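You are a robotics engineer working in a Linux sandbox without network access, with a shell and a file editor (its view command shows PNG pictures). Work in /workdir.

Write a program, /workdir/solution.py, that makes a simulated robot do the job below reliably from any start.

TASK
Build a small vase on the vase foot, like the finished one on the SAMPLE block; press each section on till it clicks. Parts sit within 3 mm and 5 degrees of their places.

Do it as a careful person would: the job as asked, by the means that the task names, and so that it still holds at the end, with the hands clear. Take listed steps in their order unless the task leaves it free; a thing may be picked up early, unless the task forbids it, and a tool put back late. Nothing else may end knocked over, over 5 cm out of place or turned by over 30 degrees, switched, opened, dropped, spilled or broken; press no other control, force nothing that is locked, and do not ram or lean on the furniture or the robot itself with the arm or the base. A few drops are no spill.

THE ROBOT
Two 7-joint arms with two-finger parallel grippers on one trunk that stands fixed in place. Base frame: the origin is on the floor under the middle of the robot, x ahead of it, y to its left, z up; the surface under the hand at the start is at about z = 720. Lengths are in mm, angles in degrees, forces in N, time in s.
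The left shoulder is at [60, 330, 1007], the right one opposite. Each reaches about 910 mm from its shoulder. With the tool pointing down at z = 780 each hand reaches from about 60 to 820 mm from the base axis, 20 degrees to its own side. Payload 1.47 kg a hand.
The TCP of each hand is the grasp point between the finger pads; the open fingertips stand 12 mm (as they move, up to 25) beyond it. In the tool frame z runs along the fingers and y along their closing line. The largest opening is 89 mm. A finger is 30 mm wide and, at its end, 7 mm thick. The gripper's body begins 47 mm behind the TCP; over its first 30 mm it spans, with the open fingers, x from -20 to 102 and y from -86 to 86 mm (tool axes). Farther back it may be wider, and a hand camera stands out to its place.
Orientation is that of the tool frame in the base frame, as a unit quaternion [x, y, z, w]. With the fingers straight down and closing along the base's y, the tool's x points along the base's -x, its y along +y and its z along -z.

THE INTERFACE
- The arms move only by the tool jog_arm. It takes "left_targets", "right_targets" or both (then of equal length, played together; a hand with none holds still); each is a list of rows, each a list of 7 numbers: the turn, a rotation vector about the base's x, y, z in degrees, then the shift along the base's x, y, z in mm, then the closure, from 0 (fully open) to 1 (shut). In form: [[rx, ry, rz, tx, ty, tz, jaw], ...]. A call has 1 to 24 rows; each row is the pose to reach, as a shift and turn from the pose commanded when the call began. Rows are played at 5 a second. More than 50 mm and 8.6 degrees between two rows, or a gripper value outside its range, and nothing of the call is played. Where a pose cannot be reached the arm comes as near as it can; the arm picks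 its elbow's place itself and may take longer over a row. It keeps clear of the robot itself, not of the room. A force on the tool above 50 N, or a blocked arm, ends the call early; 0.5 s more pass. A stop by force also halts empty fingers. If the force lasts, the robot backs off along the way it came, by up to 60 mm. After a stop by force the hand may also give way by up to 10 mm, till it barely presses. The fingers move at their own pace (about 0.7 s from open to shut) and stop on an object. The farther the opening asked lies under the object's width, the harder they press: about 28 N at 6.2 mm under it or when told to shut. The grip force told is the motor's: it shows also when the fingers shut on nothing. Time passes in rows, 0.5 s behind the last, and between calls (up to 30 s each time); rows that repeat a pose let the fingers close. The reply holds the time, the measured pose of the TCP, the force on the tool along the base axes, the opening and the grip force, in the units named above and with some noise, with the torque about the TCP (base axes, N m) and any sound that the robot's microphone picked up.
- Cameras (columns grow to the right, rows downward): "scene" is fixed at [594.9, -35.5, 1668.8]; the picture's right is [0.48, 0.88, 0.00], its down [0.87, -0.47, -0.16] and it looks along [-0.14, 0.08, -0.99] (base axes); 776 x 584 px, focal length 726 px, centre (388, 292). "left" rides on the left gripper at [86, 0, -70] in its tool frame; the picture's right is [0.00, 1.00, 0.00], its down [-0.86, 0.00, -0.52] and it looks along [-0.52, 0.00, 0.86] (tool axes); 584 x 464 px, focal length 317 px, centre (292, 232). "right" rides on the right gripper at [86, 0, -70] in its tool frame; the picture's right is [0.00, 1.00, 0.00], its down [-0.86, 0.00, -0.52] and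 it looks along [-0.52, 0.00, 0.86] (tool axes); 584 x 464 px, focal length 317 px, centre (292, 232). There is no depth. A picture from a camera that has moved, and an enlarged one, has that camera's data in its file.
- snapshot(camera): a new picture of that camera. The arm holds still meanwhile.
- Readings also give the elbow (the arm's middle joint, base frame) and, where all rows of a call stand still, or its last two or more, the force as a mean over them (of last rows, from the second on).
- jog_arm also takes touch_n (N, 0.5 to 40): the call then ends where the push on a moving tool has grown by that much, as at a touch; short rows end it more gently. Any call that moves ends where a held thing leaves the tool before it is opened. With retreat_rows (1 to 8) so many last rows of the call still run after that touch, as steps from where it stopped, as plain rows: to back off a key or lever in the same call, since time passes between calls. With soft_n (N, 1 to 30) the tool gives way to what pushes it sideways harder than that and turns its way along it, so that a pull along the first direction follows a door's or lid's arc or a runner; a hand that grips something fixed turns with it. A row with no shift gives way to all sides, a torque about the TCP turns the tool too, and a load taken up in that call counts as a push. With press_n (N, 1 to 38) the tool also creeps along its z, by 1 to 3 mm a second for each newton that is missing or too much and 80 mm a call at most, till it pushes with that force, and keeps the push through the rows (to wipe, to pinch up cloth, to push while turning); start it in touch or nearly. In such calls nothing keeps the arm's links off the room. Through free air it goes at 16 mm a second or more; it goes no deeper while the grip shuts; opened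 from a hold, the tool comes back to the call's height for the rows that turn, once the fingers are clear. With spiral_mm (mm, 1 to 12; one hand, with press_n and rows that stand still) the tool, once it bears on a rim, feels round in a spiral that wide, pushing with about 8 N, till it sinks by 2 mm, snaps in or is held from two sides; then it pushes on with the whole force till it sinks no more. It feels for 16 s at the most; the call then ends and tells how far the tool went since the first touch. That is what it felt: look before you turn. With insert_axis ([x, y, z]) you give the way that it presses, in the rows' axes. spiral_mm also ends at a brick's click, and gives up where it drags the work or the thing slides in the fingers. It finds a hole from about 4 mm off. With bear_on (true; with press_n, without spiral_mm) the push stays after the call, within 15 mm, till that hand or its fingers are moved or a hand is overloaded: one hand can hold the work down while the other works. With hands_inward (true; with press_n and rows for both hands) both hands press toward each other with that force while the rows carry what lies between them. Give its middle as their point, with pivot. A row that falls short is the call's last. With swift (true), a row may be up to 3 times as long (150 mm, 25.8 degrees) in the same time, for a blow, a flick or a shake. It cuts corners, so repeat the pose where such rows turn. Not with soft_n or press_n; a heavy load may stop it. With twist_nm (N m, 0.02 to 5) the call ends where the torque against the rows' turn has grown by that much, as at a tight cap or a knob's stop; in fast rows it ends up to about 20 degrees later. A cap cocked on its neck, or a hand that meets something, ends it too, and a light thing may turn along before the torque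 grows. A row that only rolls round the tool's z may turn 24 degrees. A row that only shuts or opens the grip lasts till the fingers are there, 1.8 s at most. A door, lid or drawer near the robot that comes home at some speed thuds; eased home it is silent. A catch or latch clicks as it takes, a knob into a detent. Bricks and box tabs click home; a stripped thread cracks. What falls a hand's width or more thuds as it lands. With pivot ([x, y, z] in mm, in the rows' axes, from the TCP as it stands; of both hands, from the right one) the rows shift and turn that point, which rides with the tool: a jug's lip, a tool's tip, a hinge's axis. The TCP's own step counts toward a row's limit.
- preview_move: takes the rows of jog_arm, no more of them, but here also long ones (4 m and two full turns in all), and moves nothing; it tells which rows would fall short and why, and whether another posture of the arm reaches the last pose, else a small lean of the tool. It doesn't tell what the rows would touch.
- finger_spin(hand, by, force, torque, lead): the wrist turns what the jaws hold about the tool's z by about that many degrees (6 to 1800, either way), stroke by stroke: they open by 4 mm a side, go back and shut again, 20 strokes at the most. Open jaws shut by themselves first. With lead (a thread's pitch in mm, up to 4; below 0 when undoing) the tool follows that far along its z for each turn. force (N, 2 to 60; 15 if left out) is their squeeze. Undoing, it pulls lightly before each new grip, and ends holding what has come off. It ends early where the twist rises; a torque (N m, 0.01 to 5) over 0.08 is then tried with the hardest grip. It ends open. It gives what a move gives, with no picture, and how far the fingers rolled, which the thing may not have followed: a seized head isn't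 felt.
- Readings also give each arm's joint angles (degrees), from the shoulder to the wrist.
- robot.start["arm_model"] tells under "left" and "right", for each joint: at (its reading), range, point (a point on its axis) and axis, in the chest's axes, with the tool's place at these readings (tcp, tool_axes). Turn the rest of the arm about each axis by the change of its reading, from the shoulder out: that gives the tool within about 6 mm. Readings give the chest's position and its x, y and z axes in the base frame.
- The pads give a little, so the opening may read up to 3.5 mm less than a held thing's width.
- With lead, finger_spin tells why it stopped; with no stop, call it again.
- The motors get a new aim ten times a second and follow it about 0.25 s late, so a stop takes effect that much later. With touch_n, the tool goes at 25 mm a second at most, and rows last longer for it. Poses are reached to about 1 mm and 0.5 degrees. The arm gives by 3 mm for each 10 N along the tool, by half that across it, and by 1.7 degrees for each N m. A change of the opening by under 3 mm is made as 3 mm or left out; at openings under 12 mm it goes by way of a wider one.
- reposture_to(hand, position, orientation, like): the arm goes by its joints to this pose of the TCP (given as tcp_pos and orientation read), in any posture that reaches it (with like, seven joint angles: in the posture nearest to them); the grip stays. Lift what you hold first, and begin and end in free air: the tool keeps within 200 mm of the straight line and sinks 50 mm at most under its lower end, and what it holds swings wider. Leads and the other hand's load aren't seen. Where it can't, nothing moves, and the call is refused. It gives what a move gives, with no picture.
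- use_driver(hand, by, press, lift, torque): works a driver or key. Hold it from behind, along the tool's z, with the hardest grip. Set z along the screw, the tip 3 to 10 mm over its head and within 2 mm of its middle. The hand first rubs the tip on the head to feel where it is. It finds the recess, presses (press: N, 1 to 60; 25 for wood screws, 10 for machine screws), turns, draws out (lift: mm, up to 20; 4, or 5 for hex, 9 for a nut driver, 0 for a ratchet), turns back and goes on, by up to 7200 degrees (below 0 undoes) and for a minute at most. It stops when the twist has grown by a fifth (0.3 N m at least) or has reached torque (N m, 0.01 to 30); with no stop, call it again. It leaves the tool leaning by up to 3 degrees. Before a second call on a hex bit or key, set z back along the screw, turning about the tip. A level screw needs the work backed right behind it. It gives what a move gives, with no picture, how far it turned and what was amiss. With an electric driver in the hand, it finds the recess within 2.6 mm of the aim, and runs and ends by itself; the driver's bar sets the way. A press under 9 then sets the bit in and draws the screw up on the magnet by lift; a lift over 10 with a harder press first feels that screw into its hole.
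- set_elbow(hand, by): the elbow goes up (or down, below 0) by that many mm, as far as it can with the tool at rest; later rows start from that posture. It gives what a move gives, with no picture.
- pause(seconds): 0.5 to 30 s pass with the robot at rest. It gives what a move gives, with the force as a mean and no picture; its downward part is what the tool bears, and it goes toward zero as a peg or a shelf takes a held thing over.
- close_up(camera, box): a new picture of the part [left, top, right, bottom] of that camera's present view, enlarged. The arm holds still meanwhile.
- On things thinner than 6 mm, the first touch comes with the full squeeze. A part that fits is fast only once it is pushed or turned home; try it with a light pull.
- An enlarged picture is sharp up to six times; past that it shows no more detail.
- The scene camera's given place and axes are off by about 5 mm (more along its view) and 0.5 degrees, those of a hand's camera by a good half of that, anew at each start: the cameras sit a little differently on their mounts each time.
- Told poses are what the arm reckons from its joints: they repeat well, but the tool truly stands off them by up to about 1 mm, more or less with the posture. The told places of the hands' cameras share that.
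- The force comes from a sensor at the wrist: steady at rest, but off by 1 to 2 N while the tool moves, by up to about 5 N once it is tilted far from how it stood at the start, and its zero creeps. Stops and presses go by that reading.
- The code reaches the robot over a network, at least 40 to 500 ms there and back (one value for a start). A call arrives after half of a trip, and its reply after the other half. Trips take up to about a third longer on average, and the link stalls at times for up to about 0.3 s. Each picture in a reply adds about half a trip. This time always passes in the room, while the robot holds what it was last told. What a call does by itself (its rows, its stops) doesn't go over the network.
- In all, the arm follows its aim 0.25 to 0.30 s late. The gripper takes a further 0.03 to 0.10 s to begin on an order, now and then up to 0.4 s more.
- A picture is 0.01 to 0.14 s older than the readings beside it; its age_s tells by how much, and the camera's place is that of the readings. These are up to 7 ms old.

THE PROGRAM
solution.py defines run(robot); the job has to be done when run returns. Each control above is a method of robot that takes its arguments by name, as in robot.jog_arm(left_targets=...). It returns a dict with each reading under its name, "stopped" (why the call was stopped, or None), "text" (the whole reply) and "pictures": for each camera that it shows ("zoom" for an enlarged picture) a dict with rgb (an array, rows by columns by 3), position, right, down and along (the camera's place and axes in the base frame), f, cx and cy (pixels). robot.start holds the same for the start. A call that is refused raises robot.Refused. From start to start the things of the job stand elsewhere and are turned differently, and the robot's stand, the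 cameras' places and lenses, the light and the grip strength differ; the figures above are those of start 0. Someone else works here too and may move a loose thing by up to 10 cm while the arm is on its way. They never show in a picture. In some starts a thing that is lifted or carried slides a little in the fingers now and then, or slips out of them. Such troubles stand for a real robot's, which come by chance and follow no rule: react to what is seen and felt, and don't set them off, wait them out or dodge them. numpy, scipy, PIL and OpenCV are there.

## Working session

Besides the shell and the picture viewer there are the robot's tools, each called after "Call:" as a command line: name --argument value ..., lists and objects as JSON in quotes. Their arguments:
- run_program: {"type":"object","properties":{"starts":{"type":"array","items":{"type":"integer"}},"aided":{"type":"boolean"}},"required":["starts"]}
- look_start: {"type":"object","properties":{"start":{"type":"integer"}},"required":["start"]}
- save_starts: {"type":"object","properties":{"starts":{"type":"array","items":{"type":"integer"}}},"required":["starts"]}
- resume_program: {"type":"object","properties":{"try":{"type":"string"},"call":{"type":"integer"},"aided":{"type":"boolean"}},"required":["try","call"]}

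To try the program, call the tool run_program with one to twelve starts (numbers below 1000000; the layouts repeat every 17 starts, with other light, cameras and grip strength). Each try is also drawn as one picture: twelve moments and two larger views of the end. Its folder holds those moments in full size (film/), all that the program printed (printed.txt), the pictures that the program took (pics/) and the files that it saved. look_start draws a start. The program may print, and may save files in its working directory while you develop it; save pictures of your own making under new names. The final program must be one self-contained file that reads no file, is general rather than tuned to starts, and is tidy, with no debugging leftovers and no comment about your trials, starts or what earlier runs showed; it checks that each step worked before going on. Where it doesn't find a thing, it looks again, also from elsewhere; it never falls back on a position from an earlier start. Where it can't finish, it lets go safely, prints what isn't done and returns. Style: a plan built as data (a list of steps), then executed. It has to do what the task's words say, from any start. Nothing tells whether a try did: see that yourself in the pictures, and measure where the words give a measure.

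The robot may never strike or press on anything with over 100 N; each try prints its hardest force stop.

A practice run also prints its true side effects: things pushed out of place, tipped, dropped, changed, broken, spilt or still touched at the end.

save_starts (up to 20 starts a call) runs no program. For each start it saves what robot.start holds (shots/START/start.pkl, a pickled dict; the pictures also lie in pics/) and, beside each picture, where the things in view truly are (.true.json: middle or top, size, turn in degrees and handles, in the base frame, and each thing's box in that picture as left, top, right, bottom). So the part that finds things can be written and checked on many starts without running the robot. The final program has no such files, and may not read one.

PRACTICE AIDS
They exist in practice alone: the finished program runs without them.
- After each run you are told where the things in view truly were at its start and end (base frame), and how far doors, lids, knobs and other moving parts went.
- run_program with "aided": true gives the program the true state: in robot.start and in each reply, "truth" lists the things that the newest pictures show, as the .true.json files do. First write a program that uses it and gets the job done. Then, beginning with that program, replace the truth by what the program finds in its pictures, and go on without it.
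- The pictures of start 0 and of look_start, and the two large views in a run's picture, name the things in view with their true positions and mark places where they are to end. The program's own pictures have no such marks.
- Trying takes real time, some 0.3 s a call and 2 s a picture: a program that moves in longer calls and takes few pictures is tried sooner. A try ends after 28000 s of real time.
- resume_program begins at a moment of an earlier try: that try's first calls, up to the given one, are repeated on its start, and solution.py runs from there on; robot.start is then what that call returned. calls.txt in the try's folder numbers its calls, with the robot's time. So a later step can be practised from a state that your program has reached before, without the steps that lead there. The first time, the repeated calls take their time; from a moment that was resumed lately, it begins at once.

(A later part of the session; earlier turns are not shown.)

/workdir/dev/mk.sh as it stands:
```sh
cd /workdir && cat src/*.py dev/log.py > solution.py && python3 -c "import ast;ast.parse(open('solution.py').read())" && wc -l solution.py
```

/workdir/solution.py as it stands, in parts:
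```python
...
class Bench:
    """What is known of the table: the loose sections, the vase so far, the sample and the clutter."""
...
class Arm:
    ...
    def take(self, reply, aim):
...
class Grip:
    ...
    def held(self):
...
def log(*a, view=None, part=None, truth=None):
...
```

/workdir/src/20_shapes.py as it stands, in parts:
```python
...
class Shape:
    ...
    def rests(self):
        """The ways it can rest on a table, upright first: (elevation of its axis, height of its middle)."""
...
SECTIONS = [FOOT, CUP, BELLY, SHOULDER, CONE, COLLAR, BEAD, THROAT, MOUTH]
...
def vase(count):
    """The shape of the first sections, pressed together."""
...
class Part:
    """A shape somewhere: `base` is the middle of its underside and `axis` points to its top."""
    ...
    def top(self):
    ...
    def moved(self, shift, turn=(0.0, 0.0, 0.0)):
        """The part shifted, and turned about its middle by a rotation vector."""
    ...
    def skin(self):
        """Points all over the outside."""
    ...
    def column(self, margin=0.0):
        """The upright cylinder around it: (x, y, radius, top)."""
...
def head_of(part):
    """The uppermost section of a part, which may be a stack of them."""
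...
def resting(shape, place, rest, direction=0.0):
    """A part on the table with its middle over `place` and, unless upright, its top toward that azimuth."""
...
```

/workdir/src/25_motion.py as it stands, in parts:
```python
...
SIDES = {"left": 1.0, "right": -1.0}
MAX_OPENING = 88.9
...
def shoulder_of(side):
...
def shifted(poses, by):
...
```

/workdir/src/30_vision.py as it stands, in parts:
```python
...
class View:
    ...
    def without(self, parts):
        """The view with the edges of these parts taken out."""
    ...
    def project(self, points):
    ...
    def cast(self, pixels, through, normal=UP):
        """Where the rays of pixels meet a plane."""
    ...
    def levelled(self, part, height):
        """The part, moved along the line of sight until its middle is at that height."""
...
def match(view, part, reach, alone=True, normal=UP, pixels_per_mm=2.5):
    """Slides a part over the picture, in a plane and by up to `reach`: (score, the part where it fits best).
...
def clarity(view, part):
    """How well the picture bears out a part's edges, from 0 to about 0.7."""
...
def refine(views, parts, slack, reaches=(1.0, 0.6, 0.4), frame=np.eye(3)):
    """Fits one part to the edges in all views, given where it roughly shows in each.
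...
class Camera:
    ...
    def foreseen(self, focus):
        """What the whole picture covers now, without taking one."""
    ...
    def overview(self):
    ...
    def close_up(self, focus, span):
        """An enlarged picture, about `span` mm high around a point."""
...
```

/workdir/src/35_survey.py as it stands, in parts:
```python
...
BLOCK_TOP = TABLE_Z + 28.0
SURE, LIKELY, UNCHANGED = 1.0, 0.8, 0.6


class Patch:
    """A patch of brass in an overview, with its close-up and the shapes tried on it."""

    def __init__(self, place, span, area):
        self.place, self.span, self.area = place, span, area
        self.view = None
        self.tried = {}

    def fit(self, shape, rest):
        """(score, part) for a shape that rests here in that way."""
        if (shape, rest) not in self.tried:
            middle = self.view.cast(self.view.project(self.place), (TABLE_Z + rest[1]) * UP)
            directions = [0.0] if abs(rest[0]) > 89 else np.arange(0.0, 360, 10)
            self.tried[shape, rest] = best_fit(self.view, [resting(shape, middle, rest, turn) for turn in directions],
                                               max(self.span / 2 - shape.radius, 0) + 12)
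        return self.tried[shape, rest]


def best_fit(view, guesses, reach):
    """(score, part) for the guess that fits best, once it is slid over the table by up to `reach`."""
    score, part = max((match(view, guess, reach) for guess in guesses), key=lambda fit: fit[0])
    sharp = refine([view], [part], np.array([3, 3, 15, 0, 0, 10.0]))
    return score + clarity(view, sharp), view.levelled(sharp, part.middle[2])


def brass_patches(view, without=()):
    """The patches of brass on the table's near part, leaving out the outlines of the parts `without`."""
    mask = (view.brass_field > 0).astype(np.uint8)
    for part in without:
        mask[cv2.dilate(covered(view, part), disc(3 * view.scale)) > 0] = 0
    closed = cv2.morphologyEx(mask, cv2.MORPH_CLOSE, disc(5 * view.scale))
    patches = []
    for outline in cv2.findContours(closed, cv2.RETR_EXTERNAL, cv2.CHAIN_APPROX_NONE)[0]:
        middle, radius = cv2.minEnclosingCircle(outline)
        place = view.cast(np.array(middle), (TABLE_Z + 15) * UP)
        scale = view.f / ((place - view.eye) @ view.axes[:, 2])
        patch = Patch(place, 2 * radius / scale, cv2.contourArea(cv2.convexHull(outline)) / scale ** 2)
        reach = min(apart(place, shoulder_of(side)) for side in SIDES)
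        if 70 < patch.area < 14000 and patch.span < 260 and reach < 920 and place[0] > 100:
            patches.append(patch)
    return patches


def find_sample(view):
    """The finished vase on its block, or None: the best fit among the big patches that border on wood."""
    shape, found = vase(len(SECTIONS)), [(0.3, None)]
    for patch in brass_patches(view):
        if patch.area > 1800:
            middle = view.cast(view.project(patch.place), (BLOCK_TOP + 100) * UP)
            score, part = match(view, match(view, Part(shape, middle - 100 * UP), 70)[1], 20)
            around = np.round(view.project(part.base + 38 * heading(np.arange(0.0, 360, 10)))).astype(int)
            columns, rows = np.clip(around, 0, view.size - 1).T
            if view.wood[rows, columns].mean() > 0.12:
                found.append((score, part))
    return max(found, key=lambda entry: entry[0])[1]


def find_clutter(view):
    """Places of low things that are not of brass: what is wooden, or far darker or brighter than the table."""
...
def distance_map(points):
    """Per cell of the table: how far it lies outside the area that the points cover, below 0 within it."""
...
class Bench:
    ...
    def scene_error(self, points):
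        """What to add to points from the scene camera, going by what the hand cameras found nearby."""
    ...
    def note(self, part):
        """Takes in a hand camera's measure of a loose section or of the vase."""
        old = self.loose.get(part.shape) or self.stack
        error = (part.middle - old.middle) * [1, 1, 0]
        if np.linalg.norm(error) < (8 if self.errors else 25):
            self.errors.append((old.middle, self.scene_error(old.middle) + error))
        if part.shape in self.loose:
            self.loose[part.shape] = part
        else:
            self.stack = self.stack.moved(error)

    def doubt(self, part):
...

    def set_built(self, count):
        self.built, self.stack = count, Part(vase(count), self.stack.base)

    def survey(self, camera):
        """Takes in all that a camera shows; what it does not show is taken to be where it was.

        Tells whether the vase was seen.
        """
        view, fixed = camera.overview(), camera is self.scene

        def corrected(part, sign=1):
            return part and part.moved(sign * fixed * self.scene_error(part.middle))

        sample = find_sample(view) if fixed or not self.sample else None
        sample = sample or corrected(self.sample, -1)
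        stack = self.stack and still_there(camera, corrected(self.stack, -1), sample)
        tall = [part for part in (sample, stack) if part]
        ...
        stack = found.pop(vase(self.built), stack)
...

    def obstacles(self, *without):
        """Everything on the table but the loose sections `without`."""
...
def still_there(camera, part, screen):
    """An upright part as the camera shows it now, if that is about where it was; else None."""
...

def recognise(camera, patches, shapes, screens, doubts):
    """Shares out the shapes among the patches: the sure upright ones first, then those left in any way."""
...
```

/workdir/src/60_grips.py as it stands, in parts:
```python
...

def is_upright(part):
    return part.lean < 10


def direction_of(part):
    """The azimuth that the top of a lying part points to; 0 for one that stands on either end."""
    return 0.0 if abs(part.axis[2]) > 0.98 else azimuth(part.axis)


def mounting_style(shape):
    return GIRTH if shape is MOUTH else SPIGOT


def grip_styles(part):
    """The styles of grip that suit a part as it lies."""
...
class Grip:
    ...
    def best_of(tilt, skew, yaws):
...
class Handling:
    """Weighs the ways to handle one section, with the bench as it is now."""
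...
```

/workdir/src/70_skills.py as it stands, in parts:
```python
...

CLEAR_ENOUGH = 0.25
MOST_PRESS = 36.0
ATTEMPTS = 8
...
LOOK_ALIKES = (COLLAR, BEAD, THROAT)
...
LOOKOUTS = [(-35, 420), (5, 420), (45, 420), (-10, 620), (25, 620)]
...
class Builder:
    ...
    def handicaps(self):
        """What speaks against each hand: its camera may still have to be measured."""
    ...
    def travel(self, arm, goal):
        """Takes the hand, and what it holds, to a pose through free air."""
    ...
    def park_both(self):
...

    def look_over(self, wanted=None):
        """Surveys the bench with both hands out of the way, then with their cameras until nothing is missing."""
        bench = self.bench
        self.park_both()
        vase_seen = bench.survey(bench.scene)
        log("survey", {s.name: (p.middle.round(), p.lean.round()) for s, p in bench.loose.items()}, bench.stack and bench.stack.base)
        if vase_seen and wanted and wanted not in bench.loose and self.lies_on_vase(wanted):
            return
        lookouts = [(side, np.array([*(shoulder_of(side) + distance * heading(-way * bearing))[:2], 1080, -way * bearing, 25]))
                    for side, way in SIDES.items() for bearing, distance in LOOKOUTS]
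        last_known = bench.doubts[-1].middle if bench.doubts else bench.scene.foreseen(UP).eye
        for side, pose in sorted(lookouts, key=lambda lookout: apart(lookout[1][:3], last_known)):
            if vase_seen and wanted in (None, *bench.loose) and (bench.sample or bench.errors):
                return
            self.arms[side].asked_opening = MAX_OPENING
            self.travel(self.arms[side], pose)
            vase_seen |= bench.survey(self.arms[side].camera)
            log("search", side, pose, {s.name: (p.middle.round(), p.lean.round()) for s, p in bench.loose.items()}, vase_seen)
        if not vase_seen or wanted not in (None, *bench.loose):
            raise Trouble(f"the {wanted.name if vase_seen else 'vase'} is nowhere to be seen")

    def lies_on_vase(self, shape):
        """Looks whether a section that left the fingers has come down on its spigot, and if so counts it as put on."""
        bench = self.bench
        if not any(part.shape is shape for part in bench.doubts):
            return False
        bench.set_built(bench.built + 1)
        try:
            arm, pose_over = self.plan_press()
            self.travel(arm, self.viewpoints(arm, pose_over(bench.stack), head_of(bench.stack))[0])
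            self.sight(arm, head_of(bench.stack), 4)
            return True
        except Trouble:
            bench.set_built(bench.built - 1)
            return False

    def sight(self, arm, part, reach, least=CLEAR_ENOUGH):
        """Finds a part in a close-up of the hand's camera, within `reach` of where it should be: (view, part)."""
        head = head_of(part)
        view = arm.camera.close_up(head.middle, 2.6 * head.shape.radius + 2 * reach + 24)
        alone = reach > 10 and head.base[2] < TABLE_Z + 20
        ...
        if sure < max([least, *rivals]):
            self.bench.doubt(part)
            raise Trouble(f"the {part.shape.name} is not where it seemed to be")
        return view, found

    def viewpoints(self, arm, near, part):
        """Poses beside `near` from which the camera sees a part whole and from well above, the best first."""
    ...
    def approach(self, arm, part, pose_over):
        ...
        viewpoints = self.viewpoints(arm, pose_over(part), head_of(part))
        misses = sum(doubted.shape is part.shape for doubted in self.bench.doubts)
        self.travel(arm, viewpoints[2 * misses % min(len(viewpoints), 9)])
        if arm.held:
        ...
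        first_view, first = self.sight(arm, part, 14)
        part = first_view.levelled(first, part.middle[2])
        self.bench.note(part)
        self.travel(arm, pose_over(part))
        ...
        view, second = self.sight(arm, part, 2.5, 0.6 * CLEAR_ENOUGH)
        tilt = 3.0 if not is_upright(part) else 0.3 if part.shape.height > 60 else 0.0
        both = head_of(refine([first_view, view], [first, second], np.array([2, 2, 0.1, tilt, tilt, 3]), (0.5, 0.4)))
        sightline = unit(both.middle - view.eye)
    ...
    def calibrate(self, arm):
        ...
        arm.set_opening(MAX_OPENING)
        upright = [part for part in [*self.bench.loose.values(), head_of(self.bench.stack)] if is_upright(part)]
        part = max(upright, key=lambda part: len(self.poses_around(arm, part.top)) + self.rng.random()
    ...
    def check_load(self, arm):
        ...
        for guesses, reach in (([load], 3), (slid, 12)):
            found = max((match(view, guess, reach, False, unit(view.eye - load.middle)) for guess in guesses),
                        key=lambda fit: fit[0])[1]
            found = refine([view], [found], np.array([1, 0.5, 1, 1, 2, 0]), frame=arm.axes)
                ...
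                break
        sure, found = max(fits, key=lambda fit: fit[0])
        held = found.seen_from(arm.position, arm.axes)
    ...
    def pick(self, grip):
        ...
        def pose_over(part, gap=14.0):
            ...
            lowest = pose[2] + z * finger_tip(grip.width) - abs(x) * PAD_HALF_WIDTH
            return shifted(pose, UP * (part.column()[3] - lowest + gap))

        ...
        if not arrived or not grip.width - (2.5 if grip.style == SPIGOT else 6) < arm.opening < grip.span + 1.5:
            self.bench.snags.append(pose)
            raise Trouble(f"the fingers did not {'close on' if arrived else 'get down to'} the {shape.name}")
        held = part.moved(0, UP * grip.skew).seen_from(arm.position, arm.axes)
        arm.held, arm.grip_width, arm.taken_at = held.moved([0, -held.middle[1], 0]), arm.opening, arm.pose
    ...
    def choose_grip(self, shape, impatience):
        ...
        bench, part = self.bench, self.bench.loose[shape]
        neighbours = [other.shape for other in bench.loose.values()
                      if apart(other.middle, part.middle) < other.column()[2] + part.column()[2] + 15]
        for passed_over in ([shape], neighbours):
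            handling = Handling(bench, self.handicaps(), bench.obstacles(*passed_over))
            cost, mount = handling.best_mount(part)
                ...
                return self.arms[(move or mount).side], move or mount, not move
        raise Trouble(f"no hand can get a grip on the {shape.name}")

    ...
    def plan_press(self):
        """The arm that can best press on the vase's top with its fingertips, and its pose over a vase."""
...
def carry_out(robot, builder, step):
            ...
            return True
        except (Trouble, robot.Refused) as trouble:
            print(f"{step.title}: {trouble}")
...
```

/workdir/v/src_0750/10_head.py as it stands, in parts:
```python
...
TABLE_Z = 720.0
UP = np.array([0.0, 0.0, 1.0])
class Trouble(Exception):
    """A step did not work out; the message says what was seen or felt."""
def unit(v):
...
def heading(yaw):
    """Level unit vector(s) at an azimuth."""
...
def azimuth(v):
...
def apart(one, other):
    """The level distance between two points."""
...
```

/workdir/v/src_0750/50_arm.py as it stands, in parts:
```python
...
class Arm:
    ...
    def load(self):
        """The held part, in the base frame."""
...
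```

View /workdir/v/a.png

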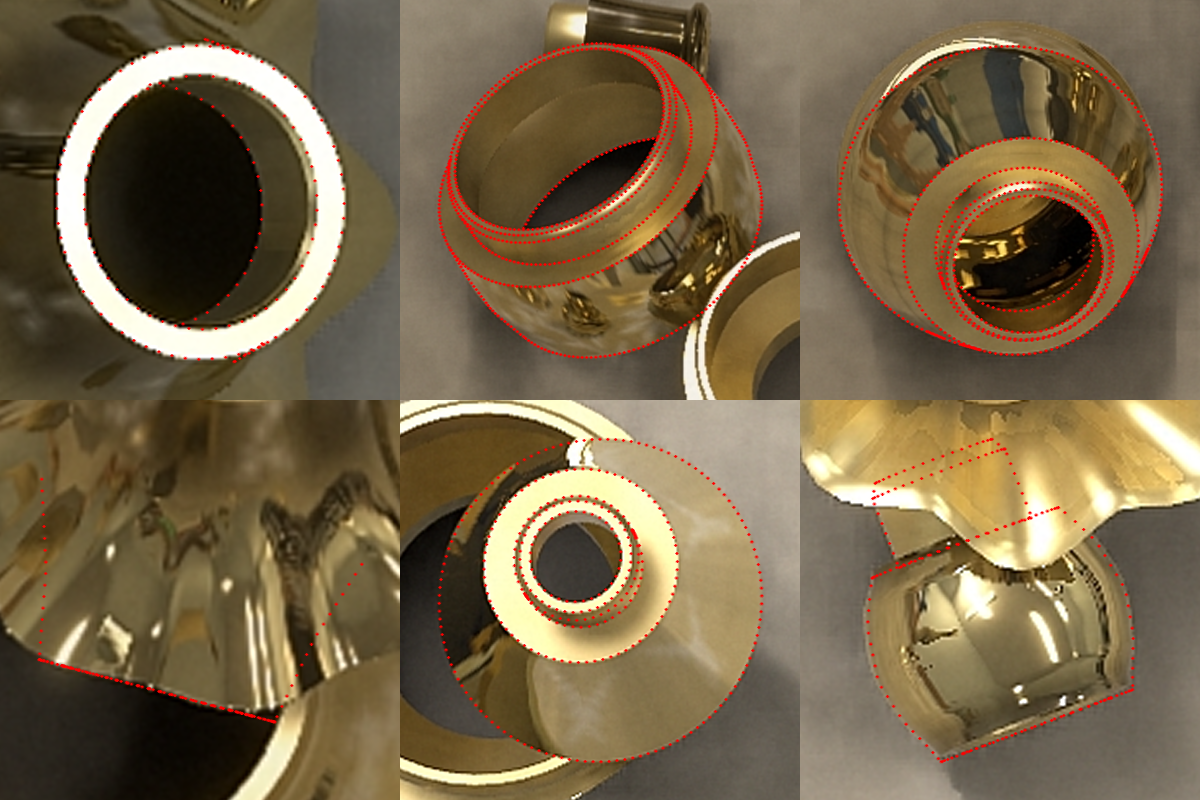

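```bash
cd /workdir && python3 - <<'E'
p='/workdir/src/35_survey.py'; s=open(p).read()
s=s.replace('''SURE, LIKELY, UNCHANGED = 1.0, 0.8, 0.6
''','''SURE, LIKELY, UNCHANGED = 1.0, 0.8, 0.55    # scores of fits
CLEAR_ENOUGH, PLAIN_TO_SEE = 0.25, 0.4      # clarities of fits
''')
old=s[s.index('class Patch'):s.index('def brass_patches')]
new='''class Patch:
    """A patch of brass in an overview, with its close-up and the shapes tried on it."""

    def __init__(self, place, span, area):
        self.place, self.span, self.area = place, span, area
        self.view = None
        self.tried = {}

    def look(self, camera, screens):
        self.view = camera.close_up(self.place, max(1.3 * self.span, 120))
        self.view.screens += screens
        return self

    def reach(self, shape):
        return max(self.span / 2 - shape.radius, 0) + 12

    def fit(self, shape, rest):
        """(score, part) for a shape that rests here in that way."""
        if (shape, rest) not in self.tried:
            middle = self.view.cast(self.view.project(self.place), (TABLE_Z + rest[1]) * UP)
            directions = [0.0] if abs(rest[0]) > 89 else np.arange(0.0, 360, 10)
            self.tried[shape, rest] = best_fit(self.view, [resting(shape, middle, rest, turn) for turn in directions],
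                                               self.reach(shape))
        return self.tried[shape, rest]

    def offset(self, part):
        """How far from this patch's middle a part shows."""
        return np.linalg.norm(self.view.project(part.middle) - self.view.project(self.place)) / self.view.scale

    def free_fit(self, shape, known):
        """(clarity, part) for a shape that lies here in any attitude, on the table or on one of the `known` parts."""
        known = [other for other in known if self.offset(other) < self.span / 2 + 130]
        sure, part = free_fit(self.view, shape, self.place, self.reach(shape) + 12, known)
        part = self.view.levelled(part, self.place[2])
        floor = max([TABLE_Z] + [other.column()[3] for other in known
                                 if apart(other.middle, part.middle) < other.column()[2] and other.top[2] < self.place[2] + 40])
        part = self.view.levelled(part, floor + part.middle[2] - part.skin()[:, 2].min())
        rest = min(shape.rests, key=lambda rest: abs(90 - part.lean - rest[0]))
        if floor == TABLE_Z and abs(90 - part.lean - rest[0]) < 6:
            part = resting(shape, part.middle, rest, azimuth(part.axis))
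        return sure, part


def best_fit(view, guesses, reach):
    """(score, part) for the guess that fits best, once it is slid over the table by up to `reach`."""
    score, part = best_of(match(view, guess, reach) for guess in guesses)
    sharp = refine([view], [part], np.array([3, 3, 15, 0, 0, 10.0]))
    return score + clarity(view, sharp), view.levelled(sharp, part.middle[2])


'''
s=s.replace(old,new)
s=s.replace("    return max(found, key=lambda entry: entry[0])[1]\n","    return best_of(found)[1]\n")
old=s[s.index('    def survey(self, camera):'):s.index('    def obstacles(self')]
new='''    def corrected(self, part, sign=1):
        """A part from the scene camera where it truly is, or with sign -1 the other way round."""
        return part and part.moved(sign * self.scene_error(part.middle))

    def survey(self, wanted):
        """Takes in all that the scene camera shows; what it does not show is taken to be where it was.

        Tells whether the vase was seen, and how clearly the section `wanted`.
        """
        view = self.scene.overview()
        sample = find_sample(view) or self.corrected(self.sample, -1)
        expected = self.corrected(self.stack, -1)
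        stack = expected and still_there(self.scene, expected, sample)
        tall = [part for part in (sample, stack) if part]
        patches = [patch.look(self.scene, tall) for patch in brass_patches(view, tall)]
        found = recognise(patches, SECTIONS[self.built:] + [vase(self.built)] * (not stack), self.doubts,
                          [self.corrected(part, -1) for part in self.loose.values()])
        stack, sure = found.pop(vase(self.built), stack), 1.0
        if wanted and (wanted not in found or not is_upright(found[wanted]) or self.doubted(wanted)):
            if wanted not in found and expected:
                patches.append(Patch((stack or expected).top + UP * 10, 30, 0).look(self.scene, []))
            sure, found[wanted] = self.search(wanted, found.pop(wanted, None), patches, [*found.values(), sample, stack])
        self.sample, self.stack = self.corrected(sample), self.corrected(stack) or self.stack
        self.loose.update({shape: self.corrected(part) for shape, part in found.items() if part})
        self.places += [part.middle for part in self.loose.values()
                        if all(apart(part.middle, place) > 20 for place in self.places)]
        clutter = find_clutter(view)
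        self.first_clutter = clutter if self.first_clutter is None else self.first_clutter
        clutter = np.vstack([self.first_clutter, clutter])
        self.clutter = distance_map(clutter + self.scene_error(clutter))
        return bool(stack), sure

    def search(self, shape, candidate, patches, known):
        """(clarity, part) for a section in any attitude, given the `candidate` found among its rests, if any."""
        known, fits = [part for part in known if part], [(CLEAR_ENOUGH, None)]
        if candidate:
            patch = min(patches, key=lambda patch: patch.offset(candidate))
            sharp = refine([patch.view], [candidate], np.array([3, 3, 15, 0, 0, 10.0]))
            fits.append((clarity(patch.view.without(known), sharp) + 0.08, candidate))
            patches = [patch] if fits[-1][0] > PLAIN_TO_SEE and len(self.doubted(shape)) < 2 else patches
        fits += [patch.free_fit(shape, known) for patch in patches]
        log("   search", shape.name, [(round(sure, 2), part.middle.round(), round(part.lean)) for sure, part in fits[1:] if sure > 0.2])
        return best_of((sure - 0.05 * times_doubted(part, self.doubts), part) for sure, part in fits)

    def look_for(self, shape, camera):
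        """Searches a hand camera's picture for a section or the vase; tells whether it shows."""
        view = camera.overview()
        self.sample = self.sample or find_sample(view)
        known = [part for part in (*self.loose.values(), self.sample, self.stack) if part and part.shape is not shape]
        patches = [patch.look(camera, known) for patch in brass_patches(view, known)]
        part = recognise(patches, [shape], self.doubts, [], known).get(shape)
        if shape in SECTIONS:
            sure, part = self.search(shape, part, patches, known)
            self.loose.update({shape: part} if sure > PLAIN_TO_SEE else {})
            return sure > PLAIN_TO_SEE
        self.stack = part or self.stack
        return bool(part)

'''
s=s.replace(old,new)
s=s.replace('''    def set_built(self, count):''','''    def doubted(self, shape):
        return [part for part in self.doubts if part.shape is shape]

    def set_built(self, count):''')
old=s[s.index('def recognise'):]
new='''def alike(part, other, distance):
    return part.shape is other.shape and apart(part.middle, other.middle) < distance and part.axis @ other.axis > 0.9


def times_doubted(part, doubts):
    return sum(alike(part, other, 15) for other in doubts) if part else 0


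def recognise(patches, shapes, doubts, expected, known=()):
    """Shares out the shapes among the patches: the sure upright ones first, then those left in any of their rests.

    A part that is where it was `expected` may be half hidden, and none can be where a `known` one is.
    """
    found = {}

    def merit(fit):
        return fit[0] - 0.15 * times_doubted(fit[1], doubts) + 0.15 * (fit[1].shape.height > 100)

    def share_out(fits, least, least_if_expected):
        for fit in sorted(fits, key=merit, reverse=True):
            part = fit[1]
            free = all(apart(part.middle, other.middle) > 0.75 * (part.shape.radius + other.shape.radius)
                       for other in (*found.values(), *known))
            needed = least_if_expected if any(alike(part, other, 4) for other in expected) else least
            if merit(fit) > needed and free and part.shape not in found:
                found[part.shape] = part
                log("   found", part.shape.name, fit[0], part.lean)

    def explained(patch):
        return any(patch.offset(part) + patch.span / 2 < max(part.shape.radius, part.shape.height / 2) + 14
                   for part in found.values())

    unsure = {part.shape for part in doubts}
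    share_out([patch.fit(shape, shape.rests[0]) for patch in patches for shape in shapes if shape not in unsure], SURE, SURE)
    share_out([patch.fit(shape, rest) for patch in patches if not explained(patch)
               for shape in shapes if shape not in found
               for rest in (shape.rests if shape in SECTIONS else shape.rests[:1])], LIKELY, UNCHANGED)
    return found


'''
s=s.replace(old,new); open(p,'w').write(s)

p='/workdir/src/60_grips.py'; s=open(p).read()
s=s.replace('''def is_upright(part):
    return part.lean < 10


''','')
open(p,'w').write(s)
p='/workdir/src/20_shapes.py'; s=open(p).read()
s=s.rstrip('\n')+'''


def is_upright(part):
    return part.lean < 10


def is_resting(part):
    """Whether a part lies on the table as it does when left alone, and not on or against something."""
    return any(abs(90 - part.lean - elevation) < 6 and abs(part.middle[2] - TABLE_Z - height) < 2
               for elevation, height in part.shape.rests)


'''
open(p,'w').write(s)
E
```

```text
(no output)
```

```bash
cd /workdir && python3 - <<'E'
p='/workdir/src/35_survey.py'; s=open(p).read()
old=s[s.index('    def free_fit(self, shape, known):'):s.index('def best_fit')]
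new='''    def free_fit(self, shape, known):
        """(clarity, part) for a shape that lies here in any attitude, on the table or on one of the `known` parts."""
        known = [other for other in known if self.offset(other) < self.span / 2 + 130]
        sure, part = free_fit(self.view, shape, self.place, self.reach(shape) + 12, known)
        return sure, self.settled(part, known)

    def settled(self, part, known):
        """A part brought down along the line of sight, onto the first of the `known` parts in its way or the table."""
        lift = part.middle[2] - part.skin()[:, 2].min()
        for column in sorted((head_of(other).column() for other in known), key=lambda column: -column[3]):
            perched = self.view.levelled(part, column[3] + lift)
            if apart(perched.middle, np.array(column)) < column[2]:
                return perched
        part = self.view.levelled(part, TABLE_Z + lift)
        rest = min(part.shape.rests, key=lambda rest: abs(90 - part.lean - rest[0]))
        return resting(part.shape, part.middle, rest, azimuth(part.axis)) if is_resting(part) else part


'''
s=s.replace(old,new)
old=s[s.index('    def survey(self, wanted):'):s.index('    def obstacles(self')]
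new='''    def survey(self, wanted):
        """Takes in all that the scene camera shows; what it does not show is taken to be where it was.

        Gives the shapes that were not seen, of the vase and the section `wanted`.
        """
        view = self.scene.overview()
        sample = find_sample(view) or self.corrected(self.sample, -1)
        expected = self.corrected(self.stack, -1)
        stack = expected and still_there(self.scene, expected, sample)
        tall = [part for part in (sample, stack) if part]
        patches = [patch.look(self.scene, tall) for patch in brass_patches(view, tall)]
        found = recognise(patches, SECTIONS[self.built:] + [vase(self.built)] * (not stack), self.doubts,
                          [self.corrected(part, -1) for part in self.loose.values()])
        stack = found.pop(vase(self.built), stack)
        if wanted and (wanted not in found or not is_upright(found[wanted]) or self.doubted(wanted)):
            if wanted not in found and expected:
                patches.append(Patch((stack or expected).top + UP * 10, 30, 0).look(self.scene, []))
            candidate = found.pop(wanted, None)
            found[wanted] = self.search(wanted, candidate, patches, [*found.values(), sample, stack or expected], CLEAR_ENOUGH)
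        self.sample, self.stack = self.corrected(sample), self.corrected(stack) or self.stack
        self.loose.update({shape: self.corrected(part) for shape, part in found.items() if part})
        self.places += [part.middle for part in self.loose.values()
                        if all(apart(part.middle, place) > 20 for place in self.places)]
        clutter = find_clutter(view)
        self.first_clutter = clutter if self.first_clutter is None else self.first_clutter
        clutter = np.vstack([self.first_clutter, clutter])
        self.clutter = distance_map(clutter + self.scene_error(clutter))
        return [vase(self.built)] * (not stack) + [shape for shape, part in found.items() if not part]

    def search(self, shape, candidate, patches, known, least):
        """A section in any attitude, or None; `candidate` is what was found among its rests, if anything."""
        known, fits = [part for part in known if part], [(least, None)]
        if candidate:
            patch = min(patches, key=lambda patch: patch.offset(candidate))
            sharp = refine([patch.view], [candidate], np.array([3, 3, 15, 0, 0, 10.0]))
            fits.append((clarity(patch.view.without(known), sharp) + 0.08, patch.settled(candidate, known)))
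            patches = [patch] if fits[-1][0] > PLAIN_TO_SEE and not times_doubted(candidate, self.doubts) else patches
        fits += [patch.free_fit(shape, known) for patch in patches]
        log("   search", shape.name, [(round(sure, 2), part.middle.round(), round(part.lean)) for sure, part in fits[1:] if sure > 0.2])
        return best_of((sure - 0.05 * times_doubted(part, self.doubts), part) for sure, part in fits)[1]

    def look_for(self, shape, camera):
        """Searches a hand camera's picture for a section or the vase; tells whether it shows."""
        view = camera.overview()
        self.sample = self.sample or find_sample(view)
        known = [part for part in (*self.loose.values(), self.sample, self.stack) if part and part.shape is not shape]
        patches = [patch.look(camera, known) for patch in brass_patches(view, known)]
        part = recognise(patches, [shape], self.doubts, [], known).get(shape)
        if shape in SECTIONS:
            part = self.search(shape, part, patches, known, PLAIN_TO_SEE)
            self.loose.update({shape: part} if part else {})
        else:
            self.stack = part or self.stack
        return bool(part)

    def neighbours(self, part):
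        """The loose sections that come close to a part, itself among them."""
        return [other for other in self.loose.values()
                if apart(other.middle, part.middle) < other.column()[2] + part.column()[2] + 15]

'''
s=s.replace(old,new)
s=s.replace("if np.linalg.norm(error) < (8 if self.errors else 25):","if np.linalg.norm(error) < (8 if self.errors else 25) and is_resting(old):")
open(p,'w').write(s)

p='/workdir/src/70_skills.py'; s=open(p).read()
s=s.replace("CLEAR_ENOUGH = 0.25\n","")
old=s[s.index('    def look_over'):s.index('    def viewpoints')]
new='''    def look_over(self, wanted=None):
        """Surveys the bench with both hands out of the way, and seeks what that does not show with their cameras."""
        bench = self.bench
        self.park_both()
        missing = bench.survey(wanted)
        log("survey", [s.name for s in missing], {s.name: (p.middle.round(), round(p.lean)) for s, p in bench.loose.items()}, bench.stack and bench.stack.base)
        if bench.doubted(wanted) and (missing or apart(bench.loose[wanted].middle, bench.stack.base) < 10):
            if self.lies_on_vase(wanted):
                return
        for shape in missing:
            known = bench.loose.get(shape) if shape in SECTIONS else bench.stack
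            last = known or (bench.doubted(shape) or [None])[-1]
            if not any(bench.look_for(shape, camera) for camera in self.lookouts(last)) and not known:
                raise Trouble(f"the {shape.name} is nowhere to be seen")
        if not bench.sample and not bench.errors:
            any(bench.look_for_sample(camera) for camera in self.lookouts(None))

    def lookouts(self, last_seen):
        """Takes the hands' cameras, one after the other, to poses that overlook the table, the nearest first."""
        place = last_seen.middle if last_seen else self.bench.scene.foreseen(UP).eye
        poses = [(side, np.array([*(shoulder_of(side) + distance * heading(-way * bearing))[:2], 1080, -way * bearing, 25]))
                 for side, way in SIDES.items() for bearing, distance in LOOKOUTS]
        for side, pose in sorted(poses, key=lambda lookout: apart(lookout[1], place)):
            self.arms[side].asked_opening = MAX_OPENING
            self.travel(self.arms[side], pose)
            log("lookout", side, pose)
            yield self.arms[side].camera

    def lies_on_vase(self, shape):
        """Looks whether a section that left the fingers has come down on its spigot, and if so counts it as put on."""
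        bench = self.bench
        bench.set_built(bench.built + 1)
        try:
            arm, pose_over = self.plan_press()
            self.travel(arm, self.viewpoints(arm, pose_over(bench.stack), head_of(bench.stack))[0])
            self.sight(arm, head_of(bench.stack), 4, PLAIN_TO_SEE)
        except Trouble:
            bench.set_built(bench.built - 1)
            return False
        bench.loose.pop(shape, None)
        return True

    def sight(self, arm, part, reach, least=CLEAR_ENOUGH):
        """Finds a part in a close-up of the hand's camera, within `reach` of where it should be: (view, part).

        With a wide reach it also tries other heights, for a camera or a part whose height is unsure.
        """
        head, wide = head_of(part), reach > 10
        view = arm.camera.close_up(head.middle, 2.6 * head.shape.radius + 2 * reach + 24)
        alone, propped = wide and head.base[2] < TABLE_Z + 20, part.shape in self.bench.loose and not is_resting(part)
        turns = [0] if abs(part.axis[2]) > 0.98 else [-8, -4, 0, 4, 8]
        rises = range(-27, 10, 3) if propped and wide else [0] if arm.camera.calibrated else range(-9, 10, 3)

        def fit(guess):
            guesses = [view.levelled(guess, guess.middle[2] + rise).moved(0, UP * turn) for rise in rises for turn in turns]
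            found = best_of(match(view, guess, reach, alone) for guess in guesses)[1]
            found = refine([view], [found], np.array([3, 3, 3, 3 * propped, 3 * propped, 5.0]))
            return clarity(view, found), found

        sure, found = fit(part)
        rivals = [fit(Part(shape, found.base, found.axis))[0] for shape in LOOK_ALIKES
                  if alone and part.shape in LOOK_ALIKES and shape is not part.shape and shape in SECTIONS[self.bench.built:]]
        log("sight", head.shape.name, found.base, found.base - part.base, sure, np.array(rivals), view=view, part=found)
        if sure < max([least, *rivals]):
            self.bench.doubt(part)
            raise Trouble(f"the {part.shape.name} is not where it seemed to be")
        return view, found

'''
s=s.replace(old,new)
s=s.replace('''        misses = sum(doubted.shape is part.shape for doubted in self.bench.doubts)
        self.travel(arm, viewpoints[2 * misses % min(len(viewpoints), 9)])''','''        self.travel(arm, viewpoints[2 * len(self.bench.doubted(part.shape)) % min(len(viewpoints), 9)])''')
s=s.replace('''        part = first_view.levelled(first, part.middle[2])
        self.bench.note(part)''','''        propped = not is_resting(part)
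        part = first if propped else first_view.levelled(first, part.middle[2])
        self.bench.note(part)''')
s=s.replace('''        tilt = 3.0 if not is_upright(part) else 0.3 if part.shape.height > 60 else 0.0
        both = head_of(refine([first_view, view], [first, second], np.array([2, 2, 0.1, tilt, tilt, 3]), (0.5, 0.4)))''','''        tilt = 3.0 if propped or not is_upright(part) else 0.3 if part.shape.height > 60 else 0.0
        slack = np.array([2, 2, 3.0 if propped else 0.1, tilt, tilt, 3])
        both = head_of(refine([first_view, view], [first, second], slack, (0.5, 0.4)))''')
s=s.replace("upright = [part for part in [*self.bench.loose.values(), head_of(self.bench.stack)] if is_upright(part)]",
 "upright = [part for part in self.bench.loose.values() if is_upright(part) and is_resting(part)] + [head_of(self.bench.stack)]")
s=s.replace('''            found = max((match(view, guess, reach, False, unit(view.eye - load.middle)) for guess in guesses),
                        key=lambda fit: fit[0])[1]''','''            found = best_of(match(view, guess, reach, False, unit(view.eye - load.middle)) for guess in guesses)[1]''')
s=s.replace("sure, found = max(fits, key=lambda fit: fit[0])","sure, found = best_of(fits)")
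s=s.replace('''            return shifted(pose, UP * (part.column()[3] - lowest + gap))''','''            top = max(other.column()[3] for other in [part, *self.bench.neighbours(part)] if other is part or other.shape is not shape)
            return shifted(pose, UP * (top - lowest + gap))''')
s=s.replace('''            self.bench.snags.append(pose)
''','''            self.bench.snags.append(pose)
            self.bench.doubts.append(part)
''')
s=s.replace('''        neighbours = [other.shape for other in bench.loose.values()
                      if apart(other.middle, part.middle) < other.column()[2] + part.column()[2] + 15]
        for passed_over in ([shape], neighbours):
            handling = Handling(bench, self.handicaps(), bench.obstacles(*passed_over))''','''        for passed_over in ([], bench.neighbours(part)):
            handling = Handling(bench, self.handicaps(), bench.obstacles(shape, *(other.shape for other in passed_over)))''')
s=s.replace('''        raise Trouble(f"no hand can get a grip on the {shape.name}")''','''        bench.doubt(part)
        raise Trouble(f"no hand can get a grip on the {shape.name}")''')
s=s.replace('''            top = max(other.column()[3] for other in [part, *self.bench.neighbours(part)] if other is part or other.shape is not shape)
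''','''            top = max(other.column()[3] for other in [part, *self.bench.neighbours(part)])
''')
s=s.replace("except (Trouble, robot.Refused) as trouble:","except (Trouble, robot.Refused, ValueError, cv2.error) as trouble:")
open(p,'w').write(s)

p='/workdir/src/35_survey.py'; s=open(p).read()
s=s.replace('''        """The loose sections that come close to a part, itself among them."""
        return [other for other in self.loose.values()
                if apart(other.middle, part.middle) < other.column()[2] + part.column()[2] + 15]''','''        """The other loose sections that come close to a part."""
        return [other for shape, other in self.loose.items() if shape is not part.shape
                and apart(other.middle, part.middle) < other.column()[2] + part.column()[2] + 15]''')
s=s.replace('''        view = camera.overview()
        self.sample = self.sample or find_sample(view)
        known = [part for part in (*self.loose.values(), self.sample, self.stack) if part and part.shape is not shape]
''','''        view = camera.overview()
        known = [part for part in (*self.loose.values(), self.sample, self.stack) if part and part.shape is not shape]
''')
s=s.replace('''    def look_for(self, shape, camera):''','''    def look_for_sample(self, camera):
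        self.sample = find_sample(camera.overview())
        return bool(self.sample)

    def look_for(self, shape, camera):''')
open(p,'w').write(s)
E
sh dev/mk.sh; sed -n 1,60p dev/x5.py
```

```text
2029 solution.py

def _run(robot):
    b = Builder(robot); b.park_both(); b.bench.survey(b.bench.scene)
    arm = b.arms['left']
    for pose in ([500, 150, 1000, -20, 0], [700, 100, 1020, -20, 28]):
        b.travel(arm, np.array(pose, float)); p0 = arm.position; cmd = np.zeros(3)
        print('pose', pose, arm.pose)
        def go(shift, step=20., **o):
            cmd[:] += shift; arm.nudge(np.array(shift, float), step, **o); print('  ', np.array(shift, float), 'err', arm.position - p0 - cmd, 'pos', arm.position - p0)
        for s in [(0, 0, 0)] * 2 + [(0, 0, -2)] * 4 + [(.4, 0, 0)] * 4 + [(0, 0, -2)] * 3 + [(-.4, 0, 0)] * 4 + [(0, 0, -2)] * 2 + [(0, .4, 0)] * 4 + [(0, 0, -2)] * 2 + [(0, -.4, 0)] * 4 + [(0, 0, -2)] * 2 + [(0, 0, 12), (0, 0, -5), (.5, 0, -2.5), (0, 0, -2), (0, .5, -2.5), (0, 0, -2), (-.5, -.5, -2.5), (0, 0, -2)]:
            go(s)
        print('slow')
        for k in range(5): go((0, 0, -2.2), 0.55, touch_n=3.5)
```

```bash
cd /workdir && grep -h -B3 -A3 "left the tool\|no longer\|slipped" runs/020_*/printed.txt runs/01[3-9]*/printed.txt | grep -v "found\|stack" | cut -c1-190 | head -70
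```

```text
[408s c237] down [ 0.23 -0.21 -0.05] [ 0.3 -0.5 -0.2] None
[410s c238] grip 13.2 13.6 [ 0.33 -0.11  0.55] [ 0.7 -0.3  1.3] 28.0
[412s c239] yaw -38.56 [555.74 -65.31 931.02 -38.56   0.2 ]
    !! c240 jog_arm None stopped in row 7 (left hand): the held thing left the tool; the commanded pose is now the measured one
put on the neck bead: the left hand stopped short: stopped in row 7 (left hand): the held thing left the tool; the commanded pose is now the measured one
[414s c240] ===== put on the neck bead 1
[414s c240] recover 0.0 [532.2  53.1 842.9] [531.88  53.62 799.19]
--
[329s c212] down [-0.05  0.24 -0.1 ] [1.  0.1 0.1] None
[330s c213] grip 13.6 14.48 [-0.05  0.24  0.  ] [ 1.1  0.3 -0.1] 27.7
[332s c214] yaw 46.07 [414.17  37.55 915.36  46.07  11.73]
    !! c215 jog_arm None stopped in row 7 (right hand): the held thing left the tool; the commanded pose is now the measured one
put on the neck collar: the right hand stopped short: stopped in row 7 (right hand): the held thing left the tool; the commanded pose is now the measured one
[334s c215] ===== put on the neck collar 1
[334s c215] recover 0.0 [371.1 138.5 847.4] [363.27 130.19 803.03]
--
    !! c500 jog_arm snap None
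[941s c500]   press [ 0.8 -0.5 -1.8] [-0.8  1.  19.8] snap 39.1
[943s c501] eased [ 0.1  0.1 -1.1] [ 0.5 -0.4  2.5]
    !! c502 jog_arm None stopped in row 3 (left hand): the held thing left the tool; the commanded pose is now the measured one
[945s c503] ===== take the hands clear 0
The vase is built; every section clicked.
--
[539s c347]   press [ 0.3 -1.1 -0.7] [-0.8  0.9 14.5] None 42.2
    !! c348 jog_arm snap None
[541s c348]   press [ 1.2  0.1 -2.2] [-0.9  1.5 16.6] snap 39.1
    !! c349 jog_arm None stopped in row 5 (left hand): the held thing left the tool; the commanded pose is now the measured one
[543s c349] eased [-0.3  0.2 -1.5] [ 0.  -0.7  2.5]
[545s c350] ===== take the hands clear 0
The vase is built; every section clicked.
--
[498s c290] ===== put on the throat tube 2
[498s c290] recover 30.8 [418.6 272.  817.4] [429.95 282.32 796.83]
[511s c291] set down 8.24 [338.07 523.91 748.85 126.4    0.  ]
    !! c292 jog_arm None stopped in row 22 (left hand): the held thing left the tool; the commanded pose is now the measured one
put on the throat tube: the left hand stopped short: stopped in row 22 (left hand): the held thing left the tool; the commanded pose is now the measured one
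[518s c292] ===== put on the throat tube 3
[518s c292] recover 0.0 [331.8 471.7 796.5] [317.56 482.7  778.2 ]
--
[680s c389]   press [ 0.9 -0.8 -0.5] [-2.4  0.9 16.4] None 41.6
    !! c390 jog_arm snap None
[683s c390]   press [ 0.7 -0.9 -1.1] [-3.2 -0.7 18.9] snap 38.9
    !! c391 jog_arm None stopped in row 5 (left hand): the held thing left the tool; the commanded pose is now the measured one
[684s c391] eased [ 0.1  0.  -1.1] [0. 0. 0.]
[686s c392] ===== take the hands clear 0
The vase is built; every section clicked.
--
    !! c580 jog_arm snap None
[985s c580]   press [ 0.1  0.1 -2.2] [-1.7  1.2 17.6] snap 41.5
[987s c581] eased [ 0.1  0.2 -0.9] [ 0.2 -0.2  2.4]
    !! c582 jog_arm None stopped in row 3 (left hand): the held thing left the tool; the commanded pose is now the measured one
[989s c583] ===== take the hands clear 0
The vase is built; every section clicked.
--
[364s c211] down [-0.18  0.44 -0.67] [0.1 0.1 0.2] None
[367s c213] grip 13.2 14.48 [-0.48 -0.46  0.33] [ 0.2  0.3 -0.1] 27.3
[369s c214] yaw -27.5 [757.57 -33.13 916.87 -27.5   28.27]
    !! c215 jog_arm thud stopped in row 13 (left hand): the held thing left the tool; the commanded pose is now the measured one
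trouble: the left hand stopped short: stopped in row 13 (left hand): the held thing left the tool; the commanded pose is now the measured one
[372s c215] ===== put_on neck collar 1
[372s c215] recover 0.0 [ 624.1 -114.9  911.7] [ 624.78 -115.51  863.83]
--
[371s c253] down [-0.23 -0.17  0.41] [-0.2 -0.1 -0.2] None
[373s c254] grip 14.1 14.48 [-0.13 -0.17 -0.19] [0.2 0.3 0.4] 28.2
[374s c255] yaw 17.9 [ 559.24 -168.81  911.79   17.9    -0.09]
    !! c256 jog_arm thud stopped in row 6 (right hand): the held thing left the tool; the commanded pose is now the measured one
trouble: the right hand stopped short: stopped in row 6 (right hand): the held thing left the tool; the commanded pose is now the measured one
[376s c256] ===== put_on neck collar 1
[376s c256] recover 0.0 [ 519.  -128.7  889.3] [ 519.2  -128.45  846.51]
--
```

```bash
cd /workdir && cat > dev/x7.py <<'E'

_run0 = _run
def _run(robot):
    rng = np.random.default_rng(int(abs(robot.start['left_tcp_pos'][0] * 1000 + robot.start['pictures']['scene']['position'][0] * 10)))
    due = {s: int(rng.integers(3, 26)) for s in SECTIONS[1:] if rng.random() < 0.7}
    jog = Arm.jog
    def slipping(arm, rows, **options):
        shape = arm.held and arm.held.shape
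        if shape not in due or options or not arm.grips: return jog(arm, rows, **options)
        rows = np.array(rows, float)
        if due[shape] + 3 >= len(rows):
            due[shape] = max(due[shape] - len(rows), 1); return jog(arm, rows)
        k = due.pop(shape); wide = 1 - (arm.opening + 9) / MAX_OPENING
        t = [[*map(float, r), 1.0 if i < k else wide] for i, r in enumerate(rows[:k + 2])]
        arm.parked = False
        rep = arm.robot.jog_arm(**{f'{arm.side}_targets': t})
        rep = arm.robot.jog_arm(**{f'{arm.side}_targets': [[0] * 6 + [1.0]] * 4})
        rep['stopped'] = 'INJECTED slip'; arm.take(rep, arm.aim)
        log('INJECT', shape.name, arm.load.base)
        return False
    Arm.jog = slipping
    survey = Bench.survey
    def told(bench, wanted):
        out = survey(bench, wanted)
        if wanted and bench.doubted(wanted) and wanted.name in _T:
            t = _T[wanted.name]; p = bench.loose.get(wanted)
            log('CHECK', wanted.name, 'true', t['centre'], t['tilt'], 'seen', p and (p.middle.round(), round(p.lean)))
        return out
    Bench.survey = told
    _run0(robot)
E
cat src/*.py dev/log.py dev/x7.py > solution.py
cat > dev/rep.sh <<'E'
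#!/bin/sh
# short report of a batch
for d in runs/$1_start*; do echo "#### $d $(tail -3 $d/log.txt | grep -oE '^\[[0-9]+s' | tail -1)"; grep -E "!!|^(put|press|take)[^[]*:|Not done|vase is built|Traceback|Error|lookout|INJECT|CHECK|choose.*(girth|ends|stem|'spigot)" $d/log.txt | grep -vE "jog_arm snap None|INJECTED|jog_arm None stopped.*held thing" | sed -E 's/ +/ /g; s/; the commanded pose.*//' | cut -c1-${2:-170}
echo "snaps $(grep -c 'jog_arm snap' $d/log.txt)  entered: $(grep entered $d/log.txt | awk '{printf "%s ", $4}')"; done
E
```

```text
(no output)
```

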